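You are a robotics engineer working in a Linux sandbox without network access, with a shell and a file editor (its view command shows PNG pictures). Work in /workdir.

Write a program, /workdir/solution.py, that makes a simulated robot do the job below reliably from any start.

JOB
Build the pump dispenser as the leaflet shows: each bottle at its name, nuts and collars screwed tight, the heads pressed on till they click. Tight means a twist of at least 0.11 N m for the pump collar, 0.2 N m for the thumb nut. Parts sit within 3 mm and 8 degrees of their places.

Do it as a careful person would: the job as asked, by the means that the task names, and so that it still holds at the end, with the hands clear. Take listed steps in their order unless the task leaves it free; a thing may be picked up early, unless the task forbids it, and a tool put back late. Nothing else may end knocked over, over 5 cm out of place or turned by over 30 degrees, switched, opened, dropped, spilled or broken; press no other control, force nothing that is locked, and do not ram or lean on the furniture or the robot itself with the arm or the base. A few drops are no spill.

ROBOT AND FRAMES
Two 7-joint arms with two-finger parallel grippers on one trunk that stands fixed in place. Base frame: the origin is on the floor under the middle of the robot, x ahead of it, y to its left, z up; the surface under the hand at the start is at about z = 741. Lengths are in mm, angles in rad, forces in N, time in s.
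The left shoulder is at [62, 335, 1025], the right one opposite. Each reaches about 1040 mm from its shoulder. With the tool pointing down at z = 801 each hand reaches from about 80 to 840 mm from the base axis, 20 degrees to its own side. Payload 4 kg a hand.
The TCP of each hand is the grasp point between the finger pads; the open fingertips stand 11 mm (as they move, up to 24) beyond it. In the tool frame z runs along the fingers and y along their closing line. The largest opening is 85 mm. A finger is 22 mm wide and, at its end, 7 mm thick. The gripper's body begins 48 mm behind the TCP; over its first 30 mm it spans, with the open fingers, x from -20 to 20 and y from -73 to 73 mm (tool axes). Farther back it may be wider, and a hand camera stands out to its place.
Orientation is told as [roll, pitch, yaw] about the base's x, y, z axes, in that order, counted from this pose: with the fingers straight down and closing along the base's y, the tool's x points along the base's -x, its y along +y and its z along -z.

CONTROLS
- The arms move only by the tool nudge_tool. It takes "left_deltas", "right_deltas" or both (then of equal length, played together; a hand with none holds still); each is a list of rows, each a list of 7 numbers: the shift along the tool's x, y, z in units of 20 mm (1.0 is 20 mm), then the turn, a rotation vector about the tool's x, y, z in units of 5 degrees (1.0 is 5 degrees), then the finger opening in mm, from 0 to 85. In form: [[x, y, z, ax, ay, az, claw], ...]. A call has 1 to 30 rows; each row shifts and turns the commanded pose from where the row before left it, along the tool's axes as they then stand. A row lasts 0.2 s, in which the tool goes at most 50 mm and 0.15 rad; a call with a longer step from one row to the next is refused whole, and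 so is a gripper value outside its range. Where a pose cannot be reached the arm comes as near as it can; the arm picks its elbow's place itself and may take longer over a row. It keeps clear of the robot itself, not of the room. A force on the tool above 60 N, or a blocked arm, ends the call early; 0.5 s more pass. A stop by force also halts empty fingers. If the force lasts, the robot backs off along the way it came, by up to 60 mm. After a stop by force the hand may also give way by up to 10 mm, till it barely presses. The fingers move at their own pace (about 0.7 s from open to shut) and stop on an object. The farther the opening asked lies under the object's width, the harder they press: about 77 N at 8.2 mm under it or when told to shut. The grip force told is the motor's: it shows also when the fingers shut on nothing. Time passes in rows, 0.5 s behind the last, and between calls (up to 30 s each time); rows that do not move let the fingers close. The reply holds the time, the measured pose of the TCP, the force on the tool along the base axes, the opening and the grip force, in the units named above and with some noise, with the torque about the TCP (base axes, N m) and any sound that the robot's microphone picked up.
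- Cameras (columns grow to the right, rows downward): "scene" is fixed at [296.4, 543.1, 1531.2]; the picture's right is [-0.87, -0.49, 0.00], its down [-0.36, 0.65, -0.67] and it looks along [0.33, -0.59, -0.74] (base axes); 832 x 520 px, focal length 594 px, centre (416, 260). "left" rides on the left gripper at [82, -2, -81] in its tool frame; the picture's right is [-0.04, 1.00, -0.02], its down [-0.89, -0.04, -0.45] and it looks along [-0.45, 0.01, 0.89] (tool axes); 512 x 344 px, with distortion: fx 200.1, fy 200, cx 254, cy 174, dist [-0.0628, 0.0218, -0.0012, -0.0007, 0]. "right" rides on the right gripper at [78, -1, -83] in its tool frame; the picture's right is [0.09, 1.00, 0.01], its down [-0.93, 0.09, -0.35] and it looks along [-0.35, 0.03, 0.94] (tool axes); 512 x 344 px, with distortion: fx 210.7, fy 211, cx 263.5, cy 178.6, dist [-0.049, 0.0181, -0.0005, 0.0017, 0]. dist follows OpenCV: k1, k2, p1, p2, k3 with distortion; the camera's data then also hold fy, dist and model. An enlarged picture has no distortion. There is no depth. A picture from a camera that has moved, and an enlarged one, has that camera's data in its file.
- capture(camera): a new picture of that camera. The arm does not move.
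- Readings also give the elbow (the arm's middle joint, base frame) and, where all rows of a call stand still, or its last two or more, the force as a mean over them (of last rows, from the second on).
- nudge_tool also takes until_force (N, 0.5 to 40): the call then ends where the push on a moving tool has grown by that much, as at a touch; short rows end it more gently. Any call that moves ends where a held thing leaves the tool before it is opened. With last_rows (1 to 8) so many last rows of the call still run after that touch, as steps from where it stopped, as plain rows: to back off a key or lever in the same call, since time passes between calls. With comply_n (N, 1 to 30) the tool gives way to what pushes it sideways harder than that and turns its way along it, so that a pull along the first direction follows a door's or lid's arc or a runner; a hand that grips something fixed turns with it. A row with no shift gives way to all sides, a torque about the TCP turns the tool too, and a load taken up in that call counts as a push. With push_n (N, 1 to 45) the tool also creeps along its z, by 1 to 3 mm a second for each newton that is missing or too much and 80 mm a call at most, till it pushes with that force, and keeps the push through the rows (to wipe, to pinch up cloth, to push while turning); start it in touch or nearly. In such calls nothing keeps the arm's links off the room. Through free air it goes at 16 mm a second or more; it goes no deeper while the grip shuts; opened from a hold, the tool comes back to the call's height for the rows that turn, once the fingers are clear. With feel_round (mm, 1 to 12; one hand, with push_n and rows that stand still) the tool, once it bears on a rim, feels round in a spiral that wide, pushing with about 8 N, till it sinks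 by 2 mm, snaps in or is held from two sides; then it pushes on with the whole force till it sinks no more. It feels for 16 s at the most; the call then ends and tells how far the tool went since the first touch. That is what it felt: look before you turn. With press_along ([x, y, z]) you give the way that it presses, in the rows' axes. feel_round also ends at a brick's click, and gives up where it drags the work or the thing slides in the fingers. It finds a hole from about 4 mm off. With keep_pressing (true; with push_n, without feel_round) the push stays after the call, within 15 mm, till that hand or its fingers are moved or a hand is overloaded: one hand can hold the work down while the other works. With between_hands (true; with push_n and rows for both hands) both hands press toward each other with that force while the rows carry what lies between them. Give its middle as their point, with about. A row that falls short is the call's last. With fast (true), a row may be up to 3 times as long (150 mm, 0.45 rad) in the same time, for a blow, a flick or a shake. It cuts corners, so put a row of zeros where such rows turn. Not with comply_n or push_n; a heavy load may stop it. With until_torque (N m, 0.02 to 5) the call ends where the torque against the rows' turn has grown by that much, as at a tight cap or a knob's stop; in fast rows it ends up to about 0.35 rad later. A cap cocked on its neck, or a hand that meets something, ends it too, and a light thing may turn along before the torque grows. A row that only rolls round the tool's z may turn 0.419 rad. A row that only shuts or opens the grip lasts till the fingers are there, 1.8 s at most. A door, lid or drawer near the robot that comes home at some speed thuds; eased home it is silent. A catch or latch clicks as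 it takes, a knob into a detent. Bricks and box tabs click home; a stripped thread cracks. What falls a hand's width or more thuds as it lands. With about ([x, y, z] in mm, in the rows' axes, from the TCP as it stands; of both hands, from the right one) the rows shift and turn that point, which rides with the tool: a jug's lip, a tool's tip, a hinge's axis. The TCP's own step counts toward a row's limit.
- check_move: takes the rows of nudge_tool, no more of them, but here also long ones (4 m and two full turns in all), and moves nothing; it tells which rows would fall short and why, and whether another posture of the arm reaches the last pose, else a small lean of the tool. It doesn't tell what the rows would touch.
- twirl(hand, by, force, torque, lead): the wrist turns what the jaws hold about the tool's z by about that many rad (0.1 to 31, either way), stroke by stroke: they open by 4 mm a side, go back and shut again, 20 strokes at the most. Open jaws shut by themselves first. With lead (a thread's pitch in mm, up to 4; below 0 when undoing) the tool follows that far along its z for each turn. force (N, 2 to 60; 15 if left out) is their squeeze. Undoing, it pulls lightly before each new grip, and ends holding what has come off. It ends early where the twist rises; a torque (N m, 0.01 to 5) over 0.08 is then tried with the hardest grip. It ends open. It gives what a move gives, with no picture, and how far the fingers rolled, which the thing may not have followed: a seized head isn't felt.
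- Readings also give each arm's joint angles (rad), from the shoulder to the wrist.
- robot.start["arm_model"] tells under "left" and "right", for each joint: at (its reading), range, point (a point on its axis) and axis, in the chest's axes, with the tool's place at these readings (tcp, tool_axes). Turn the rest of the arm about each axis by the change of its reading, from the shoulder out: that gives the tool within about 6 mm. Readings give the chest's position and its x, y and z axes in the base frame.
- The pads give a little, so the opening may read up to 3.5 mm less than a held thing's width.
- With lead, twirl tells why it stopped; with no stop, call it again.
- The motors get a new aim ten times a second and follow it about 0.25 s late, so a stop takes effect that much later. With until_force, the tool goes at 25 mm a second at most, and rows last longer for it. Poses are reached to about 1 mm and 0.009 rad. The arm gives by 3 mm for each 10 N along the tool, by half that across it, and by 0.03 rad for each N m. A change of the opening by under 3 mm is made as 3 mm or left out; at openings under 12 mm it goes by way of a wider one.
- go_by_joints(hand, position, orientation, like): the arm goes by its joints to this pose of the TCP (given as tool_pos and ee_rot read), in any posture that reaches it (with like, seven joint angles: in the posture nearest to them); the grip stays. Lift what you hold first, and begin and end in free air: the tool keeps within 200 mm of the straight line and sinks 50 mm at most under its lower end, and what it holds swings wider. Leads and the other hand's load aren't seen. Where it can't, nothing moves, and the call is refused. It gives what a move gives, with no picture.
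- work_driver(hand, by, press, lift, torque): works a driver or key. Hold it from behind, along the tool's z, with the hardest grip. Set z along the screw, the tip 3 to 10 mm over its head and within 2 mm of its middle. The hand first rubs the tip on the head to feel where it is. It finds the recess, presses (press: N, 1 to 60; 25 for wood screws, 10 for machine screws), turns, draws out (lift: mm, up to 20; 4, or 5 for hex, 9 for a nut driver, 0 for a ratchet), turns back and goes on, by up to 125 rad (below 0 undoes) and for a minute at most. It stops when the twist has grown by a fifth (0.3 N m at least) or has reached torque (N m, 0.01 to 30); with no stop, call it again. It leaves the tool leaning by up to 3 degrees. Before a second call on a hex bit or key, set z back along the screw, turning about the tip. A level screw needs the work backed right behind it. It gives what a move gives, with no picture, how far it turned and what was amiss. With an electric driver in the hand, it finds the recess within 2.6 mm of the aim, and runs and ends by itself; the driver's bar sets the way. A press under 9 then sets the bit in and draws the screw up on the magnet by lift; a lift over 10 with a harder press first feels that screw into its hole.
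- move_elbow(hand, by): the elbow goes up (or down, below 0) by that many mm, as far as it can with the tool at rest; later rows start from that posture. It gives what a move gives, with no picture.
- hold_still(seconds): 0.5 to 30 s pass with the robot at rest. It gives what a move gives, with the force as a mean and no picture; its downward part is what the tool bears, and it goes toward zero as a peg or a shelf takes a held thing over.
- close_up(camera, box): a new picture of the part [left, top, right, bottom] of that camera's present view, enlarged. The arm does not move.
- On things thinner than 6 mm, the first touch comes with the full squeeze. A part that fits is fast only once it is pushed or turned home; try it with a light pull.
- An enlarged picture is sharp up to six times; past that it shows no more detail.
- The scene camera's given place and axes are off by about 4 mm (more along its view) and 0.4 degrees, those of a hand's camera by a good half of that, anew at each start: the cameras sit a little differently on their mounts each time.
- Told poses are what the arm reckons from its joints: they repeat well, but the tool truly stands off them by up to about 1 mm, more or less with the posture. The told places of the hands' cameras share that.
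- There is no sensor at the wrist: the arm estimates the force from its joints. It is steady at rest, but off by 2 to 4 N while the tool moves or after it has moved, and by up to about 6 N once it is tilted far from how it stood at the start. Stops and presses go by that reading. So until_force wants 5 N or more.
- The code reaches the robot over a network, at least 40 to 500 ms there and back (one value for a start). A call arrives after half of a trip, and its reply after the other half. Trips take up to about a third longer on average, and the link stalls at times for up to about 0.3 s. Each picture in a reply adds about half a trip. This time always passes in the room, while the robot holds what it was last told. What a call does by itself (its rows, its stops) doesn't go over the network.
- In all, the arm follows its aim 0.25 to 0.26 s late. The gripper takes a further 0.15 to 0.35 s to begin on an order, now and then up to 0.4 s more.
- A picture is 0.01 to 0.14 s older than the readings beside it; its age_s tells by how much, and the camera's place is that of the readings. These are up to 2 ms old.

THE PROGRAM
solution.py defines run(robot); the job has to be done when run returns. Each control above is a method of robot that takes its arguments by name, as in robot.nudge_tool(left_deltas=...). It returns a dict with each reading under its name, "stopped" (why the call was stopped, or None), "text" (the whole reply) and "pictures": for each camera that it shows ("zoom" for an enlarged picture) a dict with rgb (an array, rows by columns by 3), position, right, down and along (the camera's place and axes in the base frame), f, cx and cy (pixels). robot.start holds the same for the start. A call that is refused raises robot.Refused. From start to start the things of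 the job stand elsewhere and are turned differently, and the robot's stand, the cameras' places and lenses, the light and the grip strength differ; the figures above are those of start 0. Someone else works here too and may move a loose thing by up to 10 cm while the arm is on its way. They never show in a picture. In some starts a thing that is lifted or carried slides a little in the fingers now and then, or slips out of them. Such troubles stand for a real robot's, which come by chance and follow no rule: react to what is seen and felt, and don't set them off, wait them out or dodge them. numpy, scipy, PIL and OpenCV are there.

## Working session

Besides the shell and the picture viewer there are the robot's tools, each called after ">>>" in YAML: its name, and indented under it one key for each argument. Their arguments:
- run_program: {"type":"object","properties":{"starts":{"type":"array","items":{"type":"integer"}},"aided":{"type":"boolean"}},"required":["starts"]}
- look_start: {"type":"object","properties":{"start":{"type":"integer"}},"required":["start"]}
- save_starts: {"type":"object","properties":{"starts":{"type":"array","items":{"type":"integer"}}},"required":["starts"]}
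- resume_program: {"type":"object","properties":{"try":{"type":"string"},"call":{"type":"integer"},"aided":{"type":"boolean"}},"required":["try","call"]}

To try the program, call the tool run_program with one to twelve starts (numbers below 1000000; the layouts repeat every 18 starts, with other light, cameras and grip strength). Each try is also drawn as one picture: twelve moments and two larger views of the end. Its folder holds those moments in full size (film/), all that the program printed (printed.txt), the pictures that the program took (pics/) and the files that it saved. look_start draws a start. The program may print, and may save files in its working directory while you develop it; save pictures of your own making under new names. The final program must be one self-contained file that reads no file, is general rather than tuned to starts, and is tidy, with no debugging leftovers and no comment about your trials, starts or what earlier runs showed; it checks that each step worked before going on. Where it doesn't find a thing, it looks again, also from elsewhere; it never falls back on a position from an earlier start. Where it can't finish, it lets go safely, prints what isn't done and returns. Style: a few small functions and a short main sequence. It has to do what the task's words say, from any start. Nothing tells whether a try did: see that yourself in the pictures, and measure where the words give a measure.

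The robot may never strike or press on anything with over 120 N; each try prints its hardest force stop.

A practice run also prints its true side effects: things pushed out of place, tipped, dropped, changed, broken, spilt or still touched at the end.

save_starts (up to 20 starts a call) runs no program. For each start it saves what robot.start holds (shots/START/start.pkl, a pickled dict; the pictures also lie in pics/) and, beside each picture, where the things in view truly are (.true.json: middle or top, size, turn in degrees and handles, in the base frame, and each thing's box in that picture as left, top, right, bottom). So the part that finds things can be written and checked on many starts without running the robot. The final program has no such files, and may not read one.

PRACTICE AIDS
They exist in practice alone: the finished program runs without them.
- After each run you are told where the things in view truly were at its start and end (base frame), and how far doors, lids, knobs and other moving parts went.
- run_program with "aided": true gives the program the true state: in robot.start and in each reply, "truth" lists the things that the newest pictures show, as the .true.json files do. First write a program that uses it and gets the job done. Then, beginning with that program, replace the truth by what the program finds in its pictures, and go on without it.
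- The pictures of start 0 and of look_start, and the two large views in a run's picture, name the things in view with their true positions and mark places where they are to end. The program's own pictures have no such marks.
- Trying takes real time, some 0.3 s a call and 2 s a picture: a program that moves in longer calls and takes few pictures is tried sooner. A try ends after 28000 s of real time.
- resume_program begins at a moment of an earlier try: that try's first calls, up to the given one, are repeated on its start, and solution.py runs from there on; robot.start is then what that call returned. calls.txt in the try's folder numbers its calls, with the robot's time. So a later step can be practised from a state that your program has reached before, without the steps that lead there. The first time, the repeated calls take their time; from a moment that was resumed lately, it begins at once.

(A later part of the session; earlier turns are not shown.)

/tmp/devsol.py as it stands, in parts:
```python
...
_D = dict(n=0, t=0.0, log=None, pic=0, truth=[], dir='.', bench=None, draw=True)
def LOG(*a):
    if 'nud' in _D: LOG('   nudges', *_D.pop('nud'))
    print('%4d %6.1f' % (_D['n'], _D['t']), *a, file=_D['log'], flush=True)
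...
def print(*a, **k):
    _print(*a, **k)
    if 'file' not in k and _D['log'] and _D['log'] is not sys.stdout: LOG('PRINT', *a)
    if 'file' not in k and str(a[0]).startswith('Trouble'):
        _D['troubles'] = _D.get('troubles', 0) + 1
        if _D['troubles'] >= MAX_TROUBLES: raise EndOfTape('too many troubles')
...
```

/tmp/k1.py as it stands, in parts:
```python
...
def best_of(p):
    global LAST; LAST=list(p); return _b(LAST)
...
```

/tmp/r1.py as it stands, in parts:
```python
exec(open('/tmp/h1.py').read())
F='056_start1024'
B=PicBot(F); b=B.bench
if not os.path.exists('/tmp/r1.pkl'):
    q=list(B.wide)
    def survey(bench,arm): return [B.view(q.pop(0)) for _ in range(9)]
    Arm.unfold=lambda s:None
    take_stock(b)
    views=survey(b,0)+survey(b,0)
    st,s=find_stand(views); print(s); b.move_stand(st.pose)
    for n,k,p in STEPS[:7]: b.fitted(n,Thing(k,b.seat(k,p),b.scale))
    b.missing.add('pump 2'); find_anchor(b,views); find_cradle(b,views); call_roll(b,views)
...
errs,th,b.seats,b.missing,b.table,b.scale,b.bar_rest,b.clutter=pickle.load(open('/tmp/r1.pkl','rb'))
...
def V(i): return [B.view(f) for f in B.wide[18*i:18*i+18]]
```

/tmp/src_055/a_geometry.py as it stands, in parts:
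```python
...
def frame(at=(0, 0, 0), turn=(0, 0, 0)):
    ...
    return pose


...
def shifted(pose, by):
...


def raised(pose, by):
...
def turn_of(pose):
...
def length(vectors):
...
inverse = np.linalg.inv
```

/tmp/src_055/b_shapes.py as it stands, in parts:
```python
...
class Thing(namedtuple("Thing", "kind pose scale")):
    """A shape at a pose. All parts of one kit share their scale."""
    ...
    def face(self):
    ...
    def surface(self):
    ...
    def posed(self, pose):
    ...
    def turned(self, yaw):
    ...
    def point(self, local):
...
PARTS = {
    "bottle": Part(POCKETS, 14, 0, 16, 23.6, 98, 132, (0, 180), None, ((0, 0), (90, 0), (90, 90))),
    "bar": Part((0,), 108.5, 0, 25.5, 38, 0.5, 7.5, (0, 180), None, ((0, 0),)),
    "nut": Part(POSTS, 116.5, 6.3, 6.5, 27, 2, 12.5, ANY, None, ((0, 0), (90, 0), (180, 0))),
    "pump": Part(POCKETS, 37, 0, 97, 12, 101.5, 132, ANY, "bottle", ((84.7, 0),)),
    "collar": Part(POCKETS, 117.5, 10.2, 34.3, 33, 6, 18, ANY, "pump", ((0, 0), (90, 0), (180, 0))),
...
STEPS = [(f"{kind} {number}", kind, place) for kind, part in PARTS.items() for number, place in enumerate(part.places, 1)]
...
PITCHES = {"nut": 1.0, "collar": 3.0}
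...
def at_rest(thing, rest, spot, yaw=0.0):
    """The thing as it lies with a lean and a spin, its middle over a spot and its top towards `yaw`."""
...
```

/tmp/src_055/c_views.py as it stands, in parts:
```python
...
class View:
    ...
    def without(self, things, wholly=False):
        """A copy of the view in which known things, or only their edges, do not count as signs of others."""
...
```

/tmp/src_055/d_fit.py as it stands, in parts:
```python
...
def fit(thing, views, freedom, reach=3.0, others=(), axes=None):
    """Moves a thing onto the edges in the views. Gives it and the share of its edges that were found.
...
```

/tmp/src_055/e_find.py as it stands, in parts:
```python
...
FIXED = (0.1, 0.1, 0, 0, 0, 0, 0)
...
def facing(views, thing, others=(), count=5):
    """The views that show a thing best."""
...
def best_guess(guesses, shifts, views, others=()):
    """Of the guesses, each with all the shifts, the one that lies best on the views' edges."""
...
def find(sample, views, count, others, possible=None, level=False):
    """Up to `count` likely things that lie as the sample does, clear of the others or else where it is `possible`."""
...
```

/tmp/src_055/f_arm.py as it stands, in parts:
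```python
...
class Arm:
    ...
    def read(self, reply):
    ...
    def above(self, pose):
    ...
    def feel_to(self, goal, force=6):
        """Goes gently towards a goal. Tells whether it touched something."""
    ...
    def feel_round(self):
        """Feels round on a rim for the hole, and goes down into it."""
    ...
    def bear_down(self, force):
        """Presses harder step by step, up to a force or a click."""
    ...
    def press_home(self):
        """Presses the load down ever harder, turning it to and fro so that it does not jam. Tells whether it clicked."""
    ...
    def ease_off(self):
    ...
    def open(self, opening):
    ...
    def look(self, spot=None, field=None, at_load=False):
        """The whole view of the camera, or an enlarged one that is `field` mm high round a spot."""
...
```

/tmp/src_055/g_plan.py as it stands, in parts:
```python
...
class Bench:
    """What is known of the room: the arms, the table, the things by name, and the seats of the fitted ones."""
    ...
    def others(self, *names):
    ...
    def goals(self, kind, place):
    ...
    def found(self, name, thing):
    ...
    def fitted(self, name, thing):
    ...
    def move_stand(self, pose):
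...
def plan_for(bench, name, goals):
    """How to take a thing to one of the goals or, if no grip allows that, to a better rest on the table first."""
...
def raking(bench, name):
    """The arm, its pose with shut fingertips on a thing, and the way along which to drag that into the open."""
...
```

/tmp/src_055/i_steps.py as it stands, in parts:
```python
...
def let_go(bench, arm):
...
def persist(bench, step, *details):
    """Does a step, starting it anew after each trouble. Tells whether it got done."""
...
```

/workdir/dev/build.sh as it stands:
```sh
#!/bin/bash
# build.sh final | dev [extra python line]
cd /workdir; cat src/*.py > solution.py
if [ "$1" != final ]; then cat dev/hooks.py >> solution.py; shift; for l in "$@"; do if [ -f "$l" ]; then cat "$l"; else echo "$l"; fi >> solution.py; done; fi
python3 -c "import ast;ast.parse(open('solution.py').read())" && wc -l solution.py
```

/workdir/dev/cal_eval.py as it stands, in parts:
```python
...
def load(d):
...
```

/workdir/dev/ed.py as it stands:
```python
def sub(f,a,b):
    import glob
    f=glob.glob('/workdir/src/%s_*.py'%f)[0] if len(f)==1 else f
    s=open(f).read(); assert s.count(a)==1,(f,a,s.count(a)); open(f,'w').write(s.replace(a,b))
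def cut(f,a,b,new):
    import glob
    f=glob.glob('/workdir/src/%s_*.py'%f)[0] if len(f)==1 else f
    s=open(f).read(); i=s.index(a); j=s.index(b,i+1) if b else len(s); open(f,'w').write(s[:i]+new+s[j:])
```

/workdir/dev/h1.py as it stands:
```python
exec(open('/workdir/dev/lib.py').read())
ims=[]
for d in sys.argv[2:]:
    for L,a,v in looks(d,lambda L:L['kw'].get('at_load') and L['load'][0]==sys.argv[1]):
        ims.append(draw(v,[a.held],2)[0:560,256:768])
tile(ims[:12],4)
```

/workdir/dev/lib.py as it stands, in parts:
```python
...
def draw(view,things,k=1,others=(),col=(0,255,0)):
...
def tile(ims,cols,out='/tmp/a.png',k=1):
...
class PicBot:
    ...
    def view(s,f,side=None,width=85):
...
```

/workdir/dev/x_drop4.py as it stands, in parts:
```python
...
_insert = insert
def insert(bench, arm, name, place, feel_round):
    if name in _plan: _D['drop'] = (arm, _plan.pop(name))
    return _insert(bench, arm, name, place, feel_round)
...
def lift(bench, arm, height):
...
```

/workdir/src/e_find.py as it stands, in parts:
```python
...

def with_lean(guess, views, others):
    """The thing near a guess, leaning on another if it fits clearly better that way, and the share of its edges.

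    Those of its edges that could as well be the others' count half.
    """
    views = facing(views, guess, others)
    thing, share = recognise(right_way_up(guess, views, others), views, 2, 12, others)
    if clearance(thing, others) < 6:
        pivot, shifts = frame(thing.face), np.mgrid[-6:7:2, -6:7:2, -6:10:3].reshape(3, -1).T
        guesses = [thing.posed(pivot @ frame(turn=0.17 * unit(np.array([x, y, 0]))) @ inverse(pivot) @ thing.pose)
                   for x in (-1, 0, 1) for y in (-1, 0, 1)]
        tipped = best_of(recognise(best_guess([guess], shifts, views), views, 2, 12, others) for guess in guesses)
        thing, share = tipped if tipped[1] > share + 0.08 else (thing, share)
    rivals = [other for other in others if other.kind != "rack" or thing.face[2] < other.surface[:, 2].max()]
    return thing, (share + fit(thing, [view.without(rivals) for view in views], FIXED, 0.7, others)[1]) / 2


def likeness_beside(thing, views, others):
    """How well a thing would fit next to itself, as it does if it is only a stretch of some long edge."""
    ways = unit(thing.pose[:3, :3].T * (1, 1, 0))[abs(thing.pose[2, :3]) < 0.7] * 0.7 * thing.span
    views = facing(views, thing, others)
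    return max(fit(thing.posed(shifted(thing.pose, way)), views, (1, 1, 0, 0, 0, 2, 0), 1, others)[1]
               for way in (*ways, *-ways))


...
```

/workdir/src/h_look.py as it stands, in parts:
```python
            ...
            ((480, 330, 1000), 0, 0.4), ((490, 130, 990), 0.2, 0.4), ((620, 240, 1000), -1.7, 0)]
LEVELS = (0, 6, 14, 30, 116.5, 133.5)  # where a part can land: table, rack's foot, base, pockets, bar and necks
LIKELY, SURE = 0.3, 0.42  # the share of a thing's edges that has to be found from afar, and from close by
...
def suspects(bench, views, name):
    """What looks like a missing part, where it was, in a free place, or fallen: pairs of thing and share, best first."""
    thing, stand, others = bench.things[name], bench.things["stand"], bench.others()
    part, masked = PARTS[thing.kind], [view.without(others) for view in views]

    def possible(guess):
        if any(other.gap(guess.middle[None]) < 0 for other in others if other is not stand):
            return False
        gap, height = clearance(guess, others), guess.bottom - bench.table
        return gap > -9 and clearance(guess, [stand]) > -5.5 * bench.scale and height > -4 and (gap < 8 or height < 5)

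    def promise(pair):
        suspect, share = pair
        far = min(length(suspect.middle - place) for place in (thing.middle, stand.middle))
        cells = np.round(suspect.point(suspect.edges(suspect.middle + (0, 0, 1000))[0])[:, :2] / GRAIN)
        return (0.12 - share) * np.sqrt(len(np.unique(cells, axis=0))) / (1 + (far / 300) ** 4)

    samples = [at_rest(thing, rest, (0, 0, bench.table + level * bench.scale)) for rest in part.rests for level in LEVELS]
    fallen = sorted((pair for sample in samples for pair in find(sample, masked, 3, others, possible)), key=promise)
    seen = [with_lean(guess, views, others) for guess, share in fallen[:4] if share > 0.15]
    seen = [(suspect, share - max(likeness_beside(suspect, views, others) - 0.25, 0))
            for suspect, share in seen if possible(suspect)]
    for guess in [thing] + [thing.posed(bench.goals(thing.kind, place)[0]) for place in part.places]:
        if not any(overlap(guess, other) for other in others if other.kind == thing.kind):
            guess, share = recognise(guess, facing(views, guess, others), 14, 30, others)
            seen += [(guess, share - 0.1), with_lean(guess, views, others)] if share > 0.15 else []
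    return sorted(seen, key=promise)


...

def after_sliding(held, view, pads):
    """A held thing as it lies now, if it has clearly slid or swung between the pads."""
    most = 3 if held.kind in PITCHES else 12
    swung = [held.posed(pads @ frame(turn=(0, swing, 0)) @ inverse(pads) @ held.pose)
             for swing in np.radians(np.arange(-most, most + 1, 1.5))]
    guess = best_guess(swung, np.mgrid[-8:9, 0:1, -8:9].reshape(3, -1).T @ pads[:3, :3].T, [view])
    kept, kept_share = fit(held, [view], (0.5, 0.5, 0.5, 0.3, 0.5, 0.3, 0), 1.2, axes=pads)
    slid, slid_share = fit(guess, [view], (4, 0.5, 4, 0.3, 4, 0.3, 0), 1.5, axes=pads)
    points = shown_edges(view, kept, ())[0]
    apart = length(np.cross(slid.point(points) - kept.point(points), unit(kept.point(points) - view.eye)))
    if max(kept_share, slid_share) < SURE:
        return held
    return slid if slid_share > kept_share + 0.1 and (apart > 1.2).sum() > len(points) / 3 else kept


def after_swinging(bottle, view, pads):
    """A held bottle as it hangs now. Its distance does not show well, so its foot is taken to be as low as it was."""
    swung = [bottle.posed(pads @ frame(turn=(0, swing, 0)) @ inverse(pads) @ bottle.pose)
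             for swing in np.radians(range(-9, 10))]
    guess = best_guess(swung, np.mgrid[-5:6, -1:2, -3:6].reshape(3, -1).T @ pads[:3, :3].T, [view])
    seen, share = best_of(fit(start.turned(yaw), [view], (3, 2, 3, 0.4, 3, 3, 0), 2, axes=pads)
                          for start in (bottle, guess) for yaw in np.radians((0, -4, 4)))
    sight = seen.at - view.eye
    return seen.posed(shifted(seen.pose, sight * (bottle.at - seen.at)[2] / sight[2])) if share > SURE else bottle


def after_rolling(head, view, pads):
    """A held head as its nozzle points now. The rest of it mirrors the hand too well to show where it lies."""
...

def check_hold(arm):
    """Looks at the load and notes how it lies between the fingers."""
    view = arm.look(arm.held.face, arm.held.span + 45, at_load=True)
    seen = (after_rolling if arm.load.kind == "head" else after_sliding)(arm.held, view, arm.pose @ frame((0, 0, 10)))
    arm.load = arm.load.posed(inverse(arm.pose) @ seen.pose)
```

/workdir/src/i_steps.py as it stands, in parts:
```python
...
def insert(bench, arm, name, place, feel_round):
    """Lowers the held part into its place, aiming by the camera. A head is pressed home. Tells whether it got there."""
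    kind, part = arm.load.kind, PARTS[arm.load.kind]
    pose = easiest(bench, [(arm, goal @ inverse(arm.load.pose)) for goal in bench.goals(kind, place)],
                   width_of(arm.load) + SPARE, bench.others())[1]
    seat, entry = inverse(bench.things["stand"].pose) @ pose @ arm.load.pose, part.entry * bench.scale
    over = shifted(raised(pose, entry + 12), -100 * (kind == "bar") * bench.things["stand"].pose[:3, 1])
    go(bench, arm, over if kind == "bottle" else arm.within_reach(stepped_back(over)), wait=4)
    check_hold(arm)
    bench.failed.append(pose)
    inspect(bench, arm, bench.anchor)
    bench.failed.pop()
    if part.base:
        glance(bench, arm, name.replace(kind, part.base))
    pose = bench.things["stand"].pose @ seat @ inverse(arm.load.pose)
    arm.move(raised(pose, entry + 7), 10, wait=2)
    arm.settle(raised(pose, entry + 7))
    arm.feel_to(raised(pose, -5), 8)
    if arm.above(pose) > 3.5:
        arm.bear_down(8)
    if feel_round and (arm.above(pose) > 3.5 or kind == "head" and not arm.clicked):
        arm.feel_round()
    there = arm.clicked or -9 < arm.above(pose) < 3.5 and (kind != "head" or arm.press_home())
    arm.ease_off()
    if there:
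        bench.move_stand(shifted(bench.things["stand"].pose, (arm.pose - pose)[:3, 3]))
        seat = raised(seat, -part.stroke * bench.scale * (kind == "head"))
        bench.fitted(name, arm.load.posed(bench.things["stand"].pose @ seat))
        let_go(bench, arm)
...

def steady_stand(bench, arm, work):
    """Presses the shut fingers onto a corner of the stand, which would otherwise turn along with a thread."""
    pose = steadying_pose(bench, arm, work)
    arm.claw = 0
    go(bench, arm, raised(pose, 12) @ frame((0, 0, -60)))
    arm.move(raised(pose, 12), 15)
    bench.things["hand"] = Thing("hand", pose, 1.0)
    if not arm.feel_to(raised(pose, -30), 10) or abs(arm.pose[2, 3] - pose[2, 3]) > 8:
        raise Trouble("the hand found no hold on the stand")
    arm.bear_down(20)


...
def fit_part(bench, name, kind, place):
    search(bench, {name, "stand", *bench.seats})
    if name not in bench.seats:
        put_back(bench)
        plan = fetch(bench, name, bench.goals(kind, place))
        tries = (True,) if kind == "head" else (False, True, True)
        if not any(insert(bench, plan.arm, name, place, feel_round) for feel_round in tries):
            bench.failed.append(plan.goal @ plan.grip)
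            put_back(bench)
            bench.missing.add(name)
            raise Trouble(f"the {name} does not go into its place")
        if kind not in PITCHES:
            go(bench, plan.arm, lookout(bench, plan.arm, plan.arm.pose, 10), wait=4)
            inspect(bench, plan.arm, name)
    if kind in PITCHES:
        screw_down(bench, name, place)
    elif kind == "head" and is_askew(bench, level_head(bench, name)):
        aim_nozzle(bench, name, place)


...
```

View /tmp/a.png

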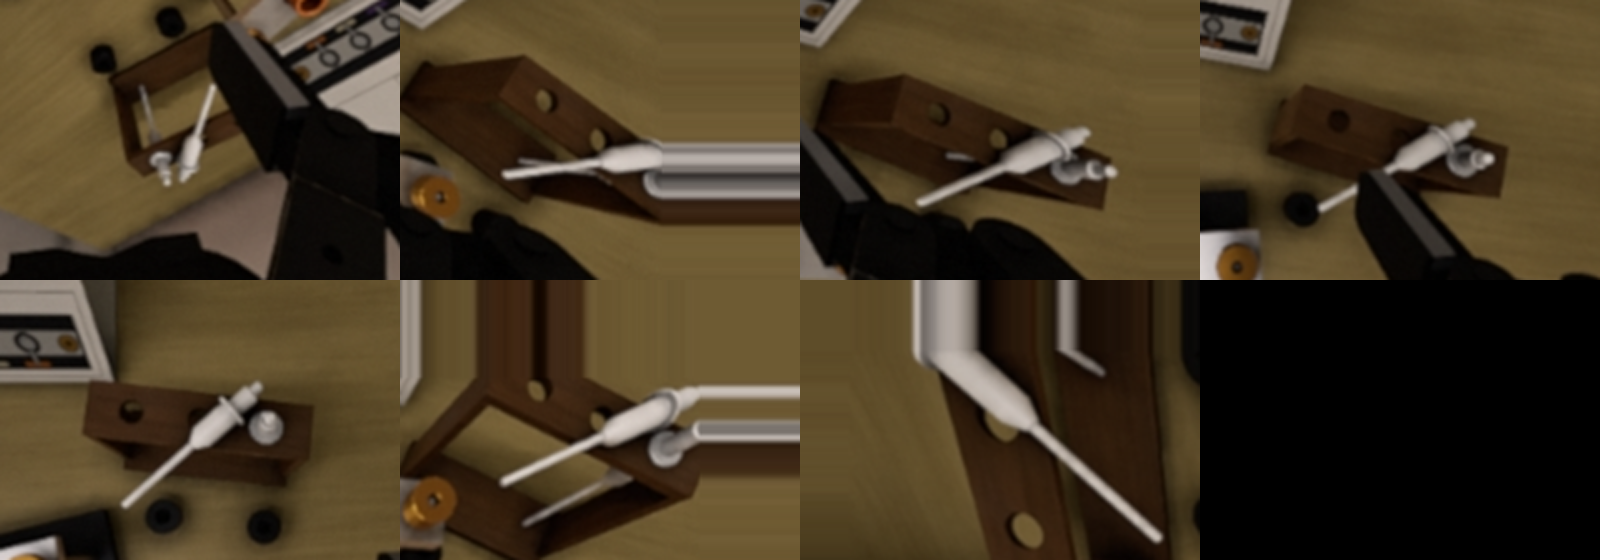

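```bash
cd /workdir && cat > /tmp/e1.py <<'EOF'
exec(open('dev/ed.py').read())
sub('h','LEVELS = (0, 6, 14, 30, 116.5, 133.5)  # where a part can land: table, rack\'s foot, base, pockets, bar and necks',
 '# where a part can land: table, rack\'s foot, base and pockets; rack\'s top, bar and necks\nLEVELS = ((0, 6, 14, 30), (106, 116.5, 133.5))')
sub('h','''    part, masked = PARTS[thing.kind], [view.without(others) for view in views]
''','''    part, fallen = PARTS[thing.kind], []
''')
cut('h','    samples = [at_rest(thing, rest, (0, 0, bench.table + level','    seen = [(suspect, share - max(','''    for levels in LEVELS:
        samples = [at_rest(thing, rest, (0, 0, bench.table + z * bench.scale)) for rest in part.rests for z in levels]
        masked = without_rivals(views, samples[-1], others)
        fallen += [pair for sample in samples for pair in find(sample, masked, 3, others, possible)]
    seen = [with_lean(guess, views, others) for guess, share in sorted(fallen, key=promise)[:4] if share > 0.15]
''')
cut('e','    rivals = [other for other in others if other.kind != "rack"','\n\ndef likeness_beside','''    return thing, (share + fit(thing, without_rivals(views, thing, others), FIXED, 0.7, others)[1]) / 2
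''')
sub('e','def with_lean(guess','''def without_rivals(views, thing, others):
    """The views without the edges that could be taken for a thing's. The rack does not hide what is above it."""
    rivals = [other for other in others if other.kind != "rack" or thing.face[2] < other.surface[:, 2].max()]
    return [view.without(rivals) for view in views]


def with_lean(guess''')
EOF
python3 /tmp/e1.py; cat > /tmp/r3.py <<'EOF'
exec(open('/tmp/r1.py').read())
b.missing.discard('collar 1')
ims=[]
for i in (1,2):
    t0=time.time(); views=V(i); S=suspects(b,views,'pump 2'); print(time.time()-t0)
    for t,s in S[:4]: print(t.middle,np.degrees(t.lean),round(s,2))
    t=S[0][0]; ims+=[draw(v,[t],1) for v in facing(views,t,b.others(),3)]
    b.found('pump 2',t); 
    try:
        p,d=plan_for(b,'pump 2',b.goals('pump',0)); print(d,p and (p.arm.side,(t.pose@p.grip)[:3],(p.goal@p.grip)[:3]))
    except Trouble as e: print(e)
    b.missing.add('pump 2'); b.things['pump 2']=Thing(*th['pump 2'])
tile(ims,3)
EOF
time python3 /tmp/r3.py
```

```text
38.50353026390076
[ 715.8 -347.4  863.2] 82.40401555317659 0.61
[ 715.7 -347.   861.8] 83.22315205629894 0.6
[ 715.7 -347.   861.8] 83.15597321760323 0.6
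[ 715.7 -347.2  863.1] 82.13339195160162 0.59
False None
39.777132749557495
[ 715.9 -347.   863. ] 81.38088463113581 0.57
[ 716. -347.  863.] 81.33937441975947 0.56
[ 716.  -347.1  863. ] 81.35076717364629 0.56
[ 715.9 -347.   863.1] 81.34048625771462 0.56
False None
real	1m19.701s
user	1m19.718s
sys	0m0.896s
```

View /tmp/a.png

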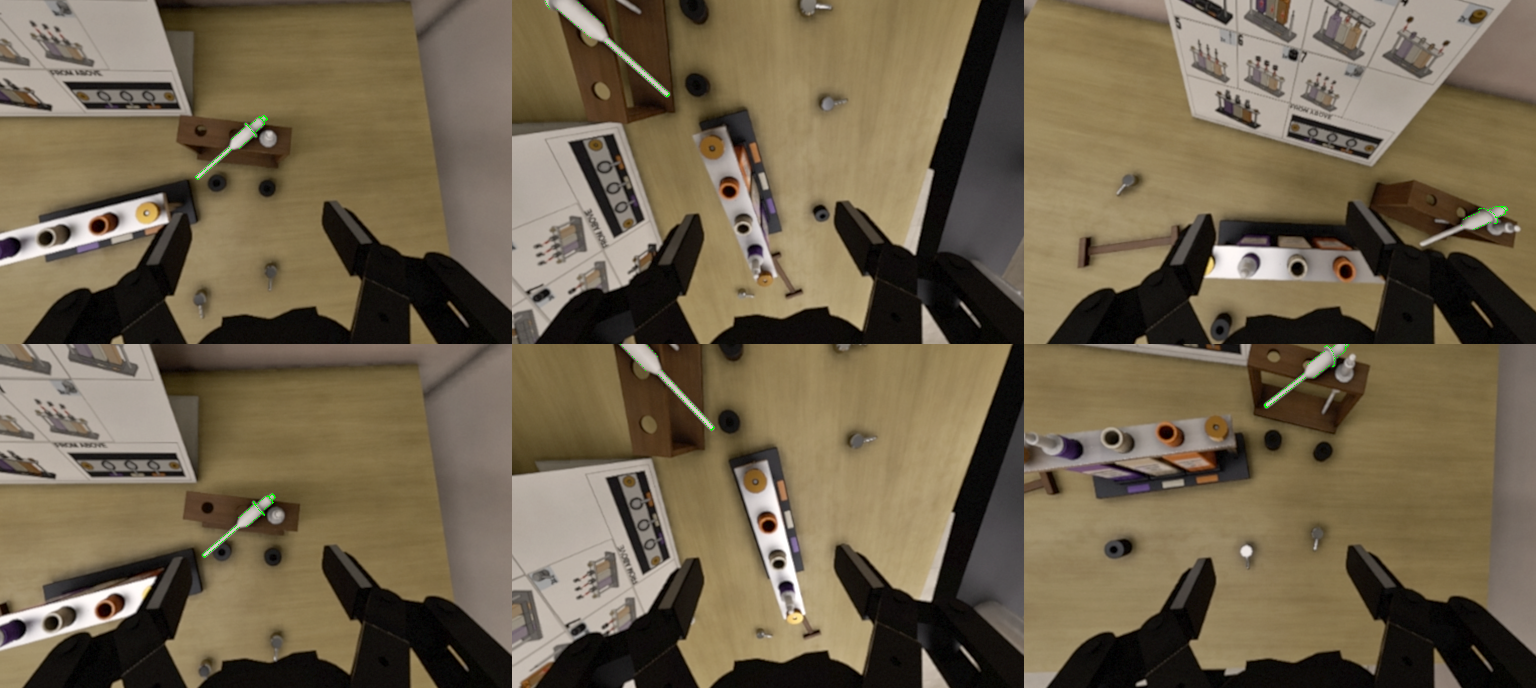

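```bash
cd /workdir && cat > /tmp/r4.py <<'EOF'
exec(open('/tmp/r1.py').read())
b.missing.discard('collar 1'); views=V(1)
g=at_rest(b.things['pump 2'],(84.7,0),np.array((716,-347,b.table+109)),0)
t,s=best_of(find(g.posed(shifted(g.pose,-g.middle*(1,1,0))),views,3,b.others(),lambda x:length(x.middle-g.middle)<30)); print(t.middle,s,t.point((0,0,110)),b.things['pump 3'].point((0,0,110)))
b.found('pump 2',t)
print(plan_for(b,'pump 2',b.goals('pump',0)))
try: a,p,w=raking(b,'pump 2'); print(a.side,p,w)
except Trouble as e: print(e)
b.missing.add('pump 3'); p,d=plan_for(b,'pump 2',b.goals('pump',0)); print(d,p and t.pose@p.grip)
EOF
time python3 /tmp/r4.py
```

```text
[ 715.5 -346.8  861.9] 0.5814814814814815 [ 741.2 -389.5  867.9] [ 722.3 -404.8  867.5]
(None, False)
right [[   1.     0.     0.   726.5]
 [   0.    -1.    -0.  -365. ]
 [   0.     0.    -1.   898.2]
 [   0.     0.     0.     1. ]] [-96.6  25.9   0. ]
False [[  -0.5    0.9    0.1  744.6]
 [   0.8    0.5   -0.2 -395.4]
 [  -0.2    0.    -1.   886.8]
 [   0.     0.     0.     1. ]]
real	0m9.495s
user	0m9.626s
sys	0m0.196s
```

```bash
cd /workdir && cat > /tmp/e2.py <<'EOF'
exec(open('dev/ed.py').read())
cut('h','def after_sliding(held','    kept, kept_share =','''def swung(held, pads, degrees):
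    return held.posed(pads @ frame(turn=(0, np.radians(degrees), 0)) @ inverse(pads) @ held.pose)


def after_sliding(held, view, pads):
    """A held thing as it lies now, if it has clearly slid or swung between the pads."""
    most = 3 if held.kind in PITCHES else 12
    guess = best_guess([swung(held, pads, swing) for swing in np.arange(-most, most + 1, 1.5)],
                       np.mgrid[-8:9, 0:1, -8:9].reshape(3, -1).T @ pads[:3, :3].T, [view])
''')
cut('h','def after_swinging(bottle','    sight = seen.at - view.eye','''def after_turning(bottle, view, pads):
    """A held bottle that may also have turned about its neck. Its distance shows badly, so its height is kept."""
    guess = best_guess([swung(bottle, pads, swing) for swing in range(-9, 10)],
                       np.mgrid[-5:6, -1:2, -3:6].reshape(3, -1).T @ pads[:3, :3].T, [view])
    seen, share = best_of(fit(start.turned(yaw), [view], (3, 2, 3, 0.4, 3, 3, 0), 2, axes=pads)
                          for start in (bottle, guess) for yaw in np.radians((0, -4, 4, -8, 8)))
''')
cut('h','def check_hold(arm',None,'''def check_hold(arm, misses=0):
    """Notes how the load lies between the fingers, with more doubt once it has missed its place.

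    A pump swings along the camera's line of sight, so it is tried to either side in turn.
    """
    held, pads = arm.held, arm.pose @ frame((0, 0, 10))
    if held.kind == "pump":
        held = swung(held, pads, 3 * misses * (-1) ** misses)
    else:
        judge = {"head": after_rolling, "bottle": after_turning if misses else after_sliding}.get(held.kind, after_sliding)
        held = judge(held, arm.look(held.face, held.span + 45, at_load=True), pads)
    arm.load = held.posed(inverse(arm.pose) @ held.pose)


''')
sub('i','def insert(bench, arm, name, place, feel_round):','''def lower_in(arm, pose, misses):
    """Lowers the load gently till the hand is at a pose. A head is pressed home. Tells whether it got there.

    What bears on a rim is felt round, but not a foot far below the fingers: that would only swing between the pads.
    """
    kind = arm.load.kind
    slack = 9 if kind in ("bottle", "pump") else 3.5
    arm.feel_to(raised(pose, -5), 8)
    if arm.above(pose) > 3.5:
        arm.bear_down(8)
    on_rim = slack < arm.above(pose) < 50 and misses > (kind == "bottle")
    if on_rim or kind == "head" and not arm.clicked:
        arm.feel_round()
    there = arm.clicked or -9 < arm.above(pose) < slack and (kind != "head" or arm.press_home())
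    arm.ease_off()
    return there


def insert(bench, arm, name, place, misses):''')
sub('i','''"""Lowers the held part into its place, aiming by the camera. A head is pressed home. Tells whether it got there."""''','''"""Puts the held part into its place, aiming by the camera. Tells whether it got there."""''')
sub('i','''wait=4)
    check_hold(arm)
    bench.failed''','''wait=4)
    check_hold(arm, misses)
    bench.failed''')
cut('i','''    arm.feel_to(raised(pose, -5), 8)
    if arm.above(pose) > 3.5:
        arm.bear_down(8)
    if feel_round''','\n\ndef steady_stand','''    if not lower_in(arm, pose, misses):
        lift(bench, arm, max(entry + 14 - arm.above(pose), 15))
        return False
    bench.move_stand(shifted(bench.things["stand"].pose, (arm.pose - pose)[:3, 3]))
    seat = raised(seat, -part.stroke * bench.scale * (kind == "head"))
    bench.fitted(name, arm.load.posed(bench.things["stand"].pose @ seat))
    let_go(bench, arm)
    return True
''')
sub('i','''        tries = (True,) if kind == "head" else (False, True, True)
        if not any(insert(bench, plan.arm, name, place, feel_round) for feel_round in tries):''','''        tries = {"head": 1, "pump": 5}.get(kind, 3)
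        if not any(insert(bench, plan.arm, name, place, misses) for misses in range(tries)):''')
EOF
python3 /tmp/e2.py; diff -r /tmp/src_055 src | head -220; cat dev/x_drop4.py; awk 'length>122' src/*.py | wc -l;  awk 'length>122' src/*.py
```

```text
diff -r /tmp/src_055/e_find.py src/e_find.py
147a148,153
> def without_rivals(views, thing, others):
>     """The views without the edges that could be taken for a thing's. The rack does not hide what is above it."""
>     rivals = [other for other in others if other.kind != "rack" or thing.face[2] < other.surface[:, 2].max()]
>     return [view.without(rivals) for view in views]
> 
> 
161,162c167
<     rivals = [other for other in others if other.kind != "rack" or thing.face[2] < other.surface[:, 2].max()]
<     return thing, (share + fit(thing, [view.without(rivals) for view in views], FIXED, 0.7, others)[1]) / 2
---
>     return thing, (share + fit(thing, without_rivals(views, thing, others), FIXED, 0.7, others)[1]) / 2
diff -r /tmp/src_055/h_look.py src/h_look.py
7c7,8
< LEVELS = (0, 6, 14, 30, 116.5, 133.5)  # where a part can land: table, rack's foot, base, pockets, bar and necks
---
> # where a part can land: table, rack's foot, base and pockets; rack's top, bar and necks
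> LEVELS = ((0, 6, 14, 30), (106, 116.5, 133.5))
109c110
<     part, masked = PARTS[thing.kind], [view.without(others) for view in views]
---
>     part, fallen = PARTS[thing.kind], []
123,125c124,128
<     samples = [at_rest(thing, rest, (0, 0, bench.table + level * bench.scale)) for rest in part.rests for level in LEVELS]
<     fallen = sorted((pair for sample in samples for pair in find(sample, masked, 3, others, possible)), key=promise)
<     seen = [with_lean(guess, views, others) for guess, share in fallen[:4] if share > 0.15]
---
>     for levels in LEVELS:
>         samples = [at_rest(thing, rest, (0, 0, bench.table + z * bench.scale)) for rest in part.rests for z in levels]
>         masked = without_rivals(views, samples[-1], others)
>         fallen += [pair for sample in samples for pair in find(sample, masked, 3, others, possible)]
>     seen = [with_lean(guess, views, others) for guess, share in sorted(fallen, key=promise)[:4] if share > 0.15]
199a203,206
> def swung(held, pads, degrees):
>     return held.posed(pads @ frame(turn=(0, np.radians(degrees), 0)) @ inverse(pads) @ held.pose)
> 
> 
203,205c210,211
<     swung = [held.posed(pads @ frame(turn=(0, swing, 0)) @ inverse(pads) @ held.pose)
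<              for swing in np.radians(np.arange(-most, most + 1, 1.5))]
<     guess = best_guess(swung, np.mgrid[-8:9, 0:1, -8:9].reshape(3, -1).T @ pads[:3, :3].T, [view])
---
>     guess = best_guess([swung(held, pads, swing) for swing in np.arange(-most, most + 1, 1.5)],
>                        np.mgrid[-8:9, 0:1, -8:9].reshape(3, -1).T @ pads[:3, :3].T, [view])
214a221,230
> def after_turning(bottle, view, pads):
>     """A held bottle that may also have turned about its neck. Its distance shows badly, so its height is kept."""
>     guess = best_guess([swung(bottle, pads, swing) for swing in range(-9, 10)],
>                        np.mgrid[-5:6, -1:2, -3:6].reshape(3, -1).T @ pads[:3, :3].T, [view])
>     seen, share = best_of(fit(start.turned(yaw), [view], (3, 2, 3, 0.4, 3, 3, 0), 2, axes=pads)
>                           for start in (bottle, guess) for yaw in np.radians((0, -4, 4, -8, 8)))
>     sight = seen.at - view.eye
>     return seen.posed(shifted(seen.pose, sight * (bottle.at - seen.at)[2] / sight[2])) if share > SURE else bottle
> 
> 
225,229c241,252
< def check_hold(arm):
<     """Looks at the load and notes how it lies between the fingers."""
<     view = arm.look(arm.held.face, arm.held.span + 45, at_load=True)
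<     seen = (after_rolling if arm.load.kind == "head" else after_sliding)(arm.held, view, arm.pose @ frame((0, 0, 10)))
<     arm.load = arm.load.posed(inverse(arm.pose) @ seen.pose)
---
> def check_hold(arm, misses=0):
>     """Notes how the load lies between the fingers, with more doubt once it has missed its place.
> 
>     A pump swings along the camera's line of sight, so it is tried to either side in turn.
>     """
>     held, pads = arm.held, arm.pose @ frame((0, 0, 10))
>     if held.kind == "pump":
>         held = swung(held, pads, 3 * misses * (-1) ** misses)
>     else:
>         judge = {"head": after_rolling, "bottle": after_turning if misses else after_sliding}.get(held.kind, after_sliding)
>         held = judge(held, arm.look(held.face, held.span + 45, at_load=True), pads)
>     arm.load = held.posed(inverse(arm.pose) @ held.pose)
diff -r /tmp/src_055/i_steps.py src/i_steps.py
127,128c127,146
< def insert(bench, arm, name, place, feel_round):
<     """Lowers the held part into its place, aiming by the camera. A head is pressed home. Tells whether it got there."""
---
> def lower_in(arm, pose, misses):
>     """Lowers the load gently till the hand is at a pose. A head is pressed home. Tells whether it got there.
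> 
>     What bears on a rim is felt round, but not a foot far below the fingers: that would only swing between the pads.
>     """
>     kind = arm.load.kind
>     slack = 9 if kind in ("bottle", "pump") else 3.5
>     arm.feel_to(raised(pose, -5), 8)
>     if arm.above(pose) > 3.5:
>         arm.bear_down(8)
>     on_rim = slack < arm.above(pose) < 50 and misses > (kind == "bottle")
>     if on_rim or kind == "head" and not arm.clicked:
>         arm.feel_round()
>     there = arm.clicked or -9 < arm.above(pose) < slack and (kind != "head" or arm.press_home())
>     arm.ease_off()
>     return there
> 
> 
> def insert(bench, arm, name, place, misses):
>     """Puts the held part into its place, aiming by the camera. Tells whether it got there."""
135c153
<     check_hold(arm)
---
>     check_hold(arm, misses)
144,158c162,169
<     arm.feel_to(raised(pose, -5), 8)
<     if arm.above(pose) > 3.5:
<         arm.bear_down(8)
<     if feel_round and (arm.above(pose) > 3.5 or kind == "head" and not arm.clicked):
<         arm.feel_round()
<     there = arm.clicked or -9 < arm.above(pose) < 3.5 and (kind != "head" or arm.press_home())
<     arm.ease_off()
<     if there:
<         bench.move_stand(shifted(bench.things["stand"].pose, (arm.pose - pose)[:3, 3]))
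<         seat = raised(seat, -part.stroke * bench.scale * (kind == "head"))
<         bench.fitted(name, arm.load.posed(bench.things["stand"].pose @ seat))
<         let_go(bench, arm)
<     else:
<         lift(bench, arm, entry + 14)
<     return there
---
>     if not lower_in(arm, pose, misses):
>         lift(bench, arm, max(entry + 14 - arm.above(pose), 15))
>         return False
>     bench.move_stand(shifted(bench.things["stand"].pose, (arm.pose - pose)[:3, 3]))
>     seat = raised(seat, -part.stroke * bench.scale * (kind == "head"))
>     bench.fitted(name, arm.load.posed(bench.things["stand"].pose @ seat))
>     let_go(bench, arm)
>     return True
276,277c287,288
<         tries = (True,) if kind == "head" else (False, True, True)
<         if not any(insert(bench, plan.arm, name, place, feel_round) for feel_round in tries):
---
>         tries = {"head": 1, "pump": 5}.get(kind, 3)
>         if not any(insert(bench, plan.arm, name, place, misses) for misses in range(tries)):
# dev only: whole job, about half of the parts fall once: while lifted, on the way, or just over the seat
MAX_TROUBLES = 999
_plan = {}
def _drop(s, poses, n, label):
    load = s.load; steps = [inverse(a) @ b for a, b in zip([s.pose] + poses, poses)] + [np.eye(4)] * 4
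    rows = [np.r_[t[:3, 3] / 20, np.degrees(turn_of(t)) / 5, 0 if i < n else width_of(load) + 8].tolist() for i, t in enumerate(steps)][:n + 3]
    s.read(s.robot.nudge_tool(**{s.side + '_deltas': rows})); LOG('DROP %s %d/%d' % (label, n, len(poses)), _desc(s.held))
    s.load, s.claw = None, width_of(load) + 8; _play(s, [], 2)
    _play(s, [raised(s.pose, 12), raised(s.pose, 25), raised(s.pose, 35)]); s.claw = 0; _play(s, [], 1); s.load = load
    raise Trouble('dropped on purpose')
_insert = insert
def insert(bench, arm, name, place, feel_round):
    if name in _plan: _D['drop'] = (arm, _plan.pop(name))
    return _insert(bench, arm, name, place, feel_round)
_lift = lift
def lift(bench, arm, height):
    if _plan.get(bench.in_hand) == 'lift':
        del _plan[bench.in_hand]; poses = glide(arm.pose, raised(arm.pose, height), 10)
        _drop(arm, poses, int(_rng.uniform(.4, 1) * len(poses)), 'lift')
    return _lift(bench, arm, height)
_play = Arm.play
def _play2(s, poses, wait=0, **k):
    if _D.get('drop') == (s, 'carry'):
        del _D['drop']; _drop(s, poses, min(max(0, int(_rng.uniform(.1, 1) * len(poses)) - 2), 25), 'carry')
    if _D.get('drop') == (s, 'seat') and 'until_force' in k and s.load:
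        del _D['drop']; _drop(s, [s.pose @ frame((_rng.uniform(-4, 4), 0, 0), (0, _rng.uniform(-.03, .03), 0))] * 3, 3, 'seat')
    return _play(s, poses, wait, **k)
Arm.play = _play2
def _run(robot):
    global _rng
    _rng = np.random.default_rng(int(robot.start['left_tool_pos'][0] * 10))
    _plan['bar 1'] = 'seat'
    bench = Bench(robot); persist(bench, take_stock); persist(bench, draw_stand_near)
    for name, kind, place in STEPS[:4]:
        base = PARTS[kind].base
        if base and name.replace(kind, base) not in bench.seats or kind == 'nut' and 'bar 1' not in bench.seats: continue
        unseen = 0
        for attempt in range(6):
            try:
                if attempt: withdraw(bench)
                fit_part(bench, name, kind, place); LOG('DONE', name); break
            except (Trouble, ValueError, robot.Refused) as e:
                LOG('Trouble', e)
                unseen += 'not to be seen' in str(e)
            if attempt == 5 or unseen == 2:
                LOG('GAVE UP', name); withdraw(bench); put_back(bench)
                for n in list(bench.missing): bench.found(n, bench.things[n])
                if kind in ('bar', 'bottle'): return
                break
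    persist(bench, park)
1
        judge = {"head": after_rolling, "bottle": after_turning if misses else after_sliding}.get(held.kind, after_sliding)
```

```bash
cd /workdir && cat > /tmp/e3.py <<'EOF'
exec(open('dev/ed.py').read())
cut('h','''    if held.kind == "pump":
        held = swung''','    arm.load = held.posed','''    view = arm.look(held.face, held.span + 45, at_load=True) if held.kind != "pump" else None
    if held.kind == "pump":
        held = swung(held, pads, 3 * misses * (-1) ** misses)
    elif held.kind == "head":
        held = after_rolling(held, view, pads)
    elif held.kind == "bottle" and misses:
        held = after_turning(held, view, pads)
    else:
        held = after_sliding(held, view, pads)
''')
EOF
python3 /tmp/e3.py
cat > dev/x_hold.py <<'EOF'
# dev only: bottles and pumps lie otherwise in the hand than the program believes
MAX_TROUBLES = 8
_pick = pick_up; _done = set()
def pick_up(bench, name, plan):
    _pick(bench, name, plan); arm = plan.arm; _D['true'] = arm.load
    if name in _done or name == 'bar 1': return
    _done.add(name); held, pads, sg = arm.held, arm.pose @ frame((0, 0, 10)), lambda: _rng.choice((-1, 1))
    if held.kind == 'bottle': yaw, swing, sh = sg() * _rng.uniform(3, 10), _rng.uniform(-3, 3), _rng.uniform(-2, 2, 3) * (1, 0, 1)
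    else: yaw, swing, sh = 0, sg() * (_rng.uniform(2.5, 6) if name != 'pump 2' else 13), _rng.uniform(-4, 4, 3) * (1, 0, 1)
    held = swung(held.turned(np.radians(yaw)), pads, swing); held = held.posed(shifted(held.pose, pads[:3, :3] @ sh))
    arm.load = held.posed(inverse(arm.pose) @ held.pose); LOG('CORRUPT', name, 'yaw %.1f swing %.1f' % (yaw, swing), sh)
_check = check_hold
def check_hold(arm, misses=0):
    _D['held'] = arm.held; _check(arm, misses); d = inverse(_D['true'].pose) @ arm.load.pose
    LOG('HOLD', misses, 'foot error', d[:3, 3], 'turn', np.degrees(turn_of(d)))
STEPS[:] = STEPS
def _run(robot):
    global _rng
    _rng = np.random.default_rng(int(robot.start['left_tool_pos'][0] * 10))
    bench = Bench(robot); persist(bench, take_stock); persist(bench, draw_stand_near)
    for step in STEPS:
        if step[1] in ('bottle', 'bar', 'pump'): LOG('DONE' if persist(bench, fit_part, *step) else 'GAVE UP', step[0])
    persist(bench, park)
EOF
dev/build.sh dev dev/x_hold.py
```

```text
2020 solution.py
```

>>> run_program:
  starts: [1024,1025,1026,1033]
  aided: true

```text
start 1024: the simulator could not run this start; take another

start 1025: the simulator could not run this start; take another

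start 1026: the simulator could not run this start; take another

start 1033: the simulator could not run this start; take another
```

```bash
cd /workdir; ls -dt runs/* | head -6; ls runs/057* 2>/dev/null; df -h /workdir /tmp | cat; free -m; du -sh runs; ps aux --sort=-%cpu | head -5 | cut -c1-200
```

```text
runs/056_start1025
runs/056_start1024
runs/056_start1034
runs/056_start1032
runs/056_start1033
runs/056_start1035
Filesystem      Size  Used Avail Use% Mounted on
/dev/vda        252G   14G   68G  18% /
/dev/vda        252G   14G   68G  18% /
               total        used        free      shared  buff/cache   available
Mem:            3984         403        3411          13         435        3581
Swap:              0           0           0
12G	runs
USER       PID %CPU %MEM    VSZ   RSS TTY      STAT START   TIME COMMAND
root         1  0.3  0.3  67764 15404 ?        S<Ll Jan04   6:52 /process_api --firecracker-init --addr 0.0.0.0:2024 --max-ws-buffer-size 32768 --block-local-connections --log-vsock-port 5002 --contro
root     16868  0.1  0.0      0     0 ?        I    21:21   0:04 [kdamond.0]
root        43  0.0  0.0      0     0 ?        SN   Jan04   0:22 [khugepaged]
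```

>>> run_program:
  starts: [1013,1022]
  aided: true

```text
start 1013: the program ran to its end; ended at 655 s after 320 calls; force stops 0; side effects: pd pump1 is still touched; picture: runs/059_start1013/film.png
truly, at the start (base frame, mm): dispenser stand middle [696.0, -121.0, 797.0], turned -106.0 degrees; shampoo refill bottle middle [808.0, 138.0, 793.0], turned 110.0 degrees; dip tube pump middle [764.0, -330.0, 807.0], turned 112.0 degrees; conditioner refill bottle middle [899.0, 200.0, 793.0], turned -146.0 degrees; dip tube pump middle [746.0, -375.0, 807.0], turned -159.0 degrees; body wash refill bottle middle [837.0, 42.0, 793.0], turned 79.0 degrees; dip tube pump middle [729.0, -421.0, 807.0], turned 154.0 degrees; locking bar middle [543.0, 102.0, 748.0], turned -95.0 degrees; pump collar middle [658.0, -298.0, 743.0], turned -99.0 degrees; pump head middle [519.0, -222.0, 740.0], turned -66.0 degrees; pump collar middle [519.0, -398.0, 743.0], turned -81.0 degrees; pump head middle [564.0, -276.0, 740.0], turned -93.0 degrees; pump collar middle [678.0, 124.0, 743.0], turned -112.0 degrees; pump head middle [631.0, -441.0, 740.0], turned 53.0 degrees; thumb nut middle [655.0, -393.0, 739.0], turned -88.0 degrees; thumb nut middle [685.0, 248.0, 739.0], turned -94.0 degrees
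truly, at the end (base frame, mm): dispenser stand middle [654.0, -88.0, 797.0], turned -85.0 degrees; shampoo refill bottle middle [649.0, -27.0, 807.0], turned 95.0 degrees; dip tube pump middle [648.0, -27.0, 832.0], turned 125.0 degrees; conditioner refill bottle middle [654.0, -87.0, 807.0], turned -85.0 degrees; dip tube pump middle [665.0, -369.0, 951.0], turned -129.0 degrees; body wash refill bottle middle [659.0, -149.0, 807.0], turned 94.0 degrees; dip tube pump middle [729.0, -421.0, 807.0], turned 154.0 degrees; locking bar middle [655.0, -87.0, 847.0], turned -85.0 degrees; pump collar middle [658.0, -298.0, 743.0], turned -99.0 degrees; pump head middle [519.0, -222.0, 740.0], turned -66.0 degrees; pump collar middle [519.0, -398.0, 743.0], turned -81.0 degrees; pump head middle [564.0, -276.0, 740.0], turned -93.0 degrees; pump collar middle [678.0, 124.0, 743.0], turned -112.0 degrees; pump head middle [631.0, -441.0, 740.0], turned 53.0 degrees; thumb nut middle [655.0, -393.0, 739.0], turned -88.0 degrees; thumb nut middle [685.0, 248.0, 739.0], turned -94.0 degrees
Trouble: the bottle 1 does not go into its place
Trouble: the right hand does not get to where it should
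Trouble: the right hand does not get to where it should
Trouble: the right hand does not get to where it should
Trouble: the right hand does not get to where it should
Trouble: the right hand does not get to where it should
Trouble: the right hand does not get to where it should
Trouble: the right hand does not get to where it should
cut: too many troubles

start 1022: the program ran to its end; ended at 955 s after 452 calls; force stops 0; side effects: none; picture: runs/059_start1022/film.png
truly, at the start (base frame, mm): dispenser stand middle [738.0, -151.0, 793.0], turned -102.0 degrees; shampoo refill bottle middle [788.0, 33.0, 788.0], turned -79.0 degrees; dip tube pump middle [780.0, -434.0, 802.0], turned -149.0 degrees; conditioner refill bottle middle [834.0, 139.0, 788.0], turned -91.0 degrees; dip tube pump middle [749.0, -467.0, 802.0], turned -121.0 degrees; body wash refill bottle middle [709.0, 240.0, 788.0], turned -112.0 degrees; dip tube pump middle [718.0, -499.0, 802.0], turned -35.0 degrees; locking bar middle [557.0, 123.0, 748.0], turned -96.0 degrees; pump collar middle [696.0, 170.0, 742.0], turned -123.0 degrees; pump head middle [609.0, -162.0, 740.0], turned -101.0 degrees; pump collar middle [630.0, -373.0, 742.0], turned -95.0 degrees; pump head middle [598.0, -215.0, 740.0], turned -100.0 degrees; pump collar middle [665.0, -463.0, 742.0], turned -84.0 degrees; pump head middle [683.0, -341.0, 740.0], turned -81.0 degrees; thumb nut middle [703.0, 90.0, 739.0], turned -112.0 degrees; thumb nut middle [613.0, -466.0, 739.0], turned -101.0 degrees
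truly, at the end (base frame, mm): dispenser stand middle [651.0, -103.0, 793.0], turned -79.0 degrees; shampoo refill bottle middle [640.0, -47.0, 802.0], turned -79.0 degrees; dip tube pump middle [640.0, -47.0, 825.0], turned -106.0 degrees; conditioner refill bottle middle [651.0, -103.0, 802.0], turned -79.0 degrees; dip tube pump middle [651.0, -102.0, 825.0], turned 106.0 degrees; body wash refill bottle middle [662.0, -158.0, 802.0], turned -79.0 degrees; dip tube pump middle [723.0, -129.0, 745.0], turned -93.0 degrees; locking bar middle [650.0, -104.0, 839.0], turned -79.0 degrees; pump collar middle [696.0, 170.0, 742.0], turned -123.0 degrees; pump head middle [598.0, -215.0, 740.0], turned -100.0 degrees; pump head middle [683.0, -341.0, 740.0], turned -81.0 degrees; thumb nut middle [703.0, 90.0, 739.0], turned -112.0 degrees; pump rack middle [749.0, -467.0, 784.0], turned -134.0 degrees
Trouble: the bar is no longer held
Trouble: the pump 2 is not where it was
```

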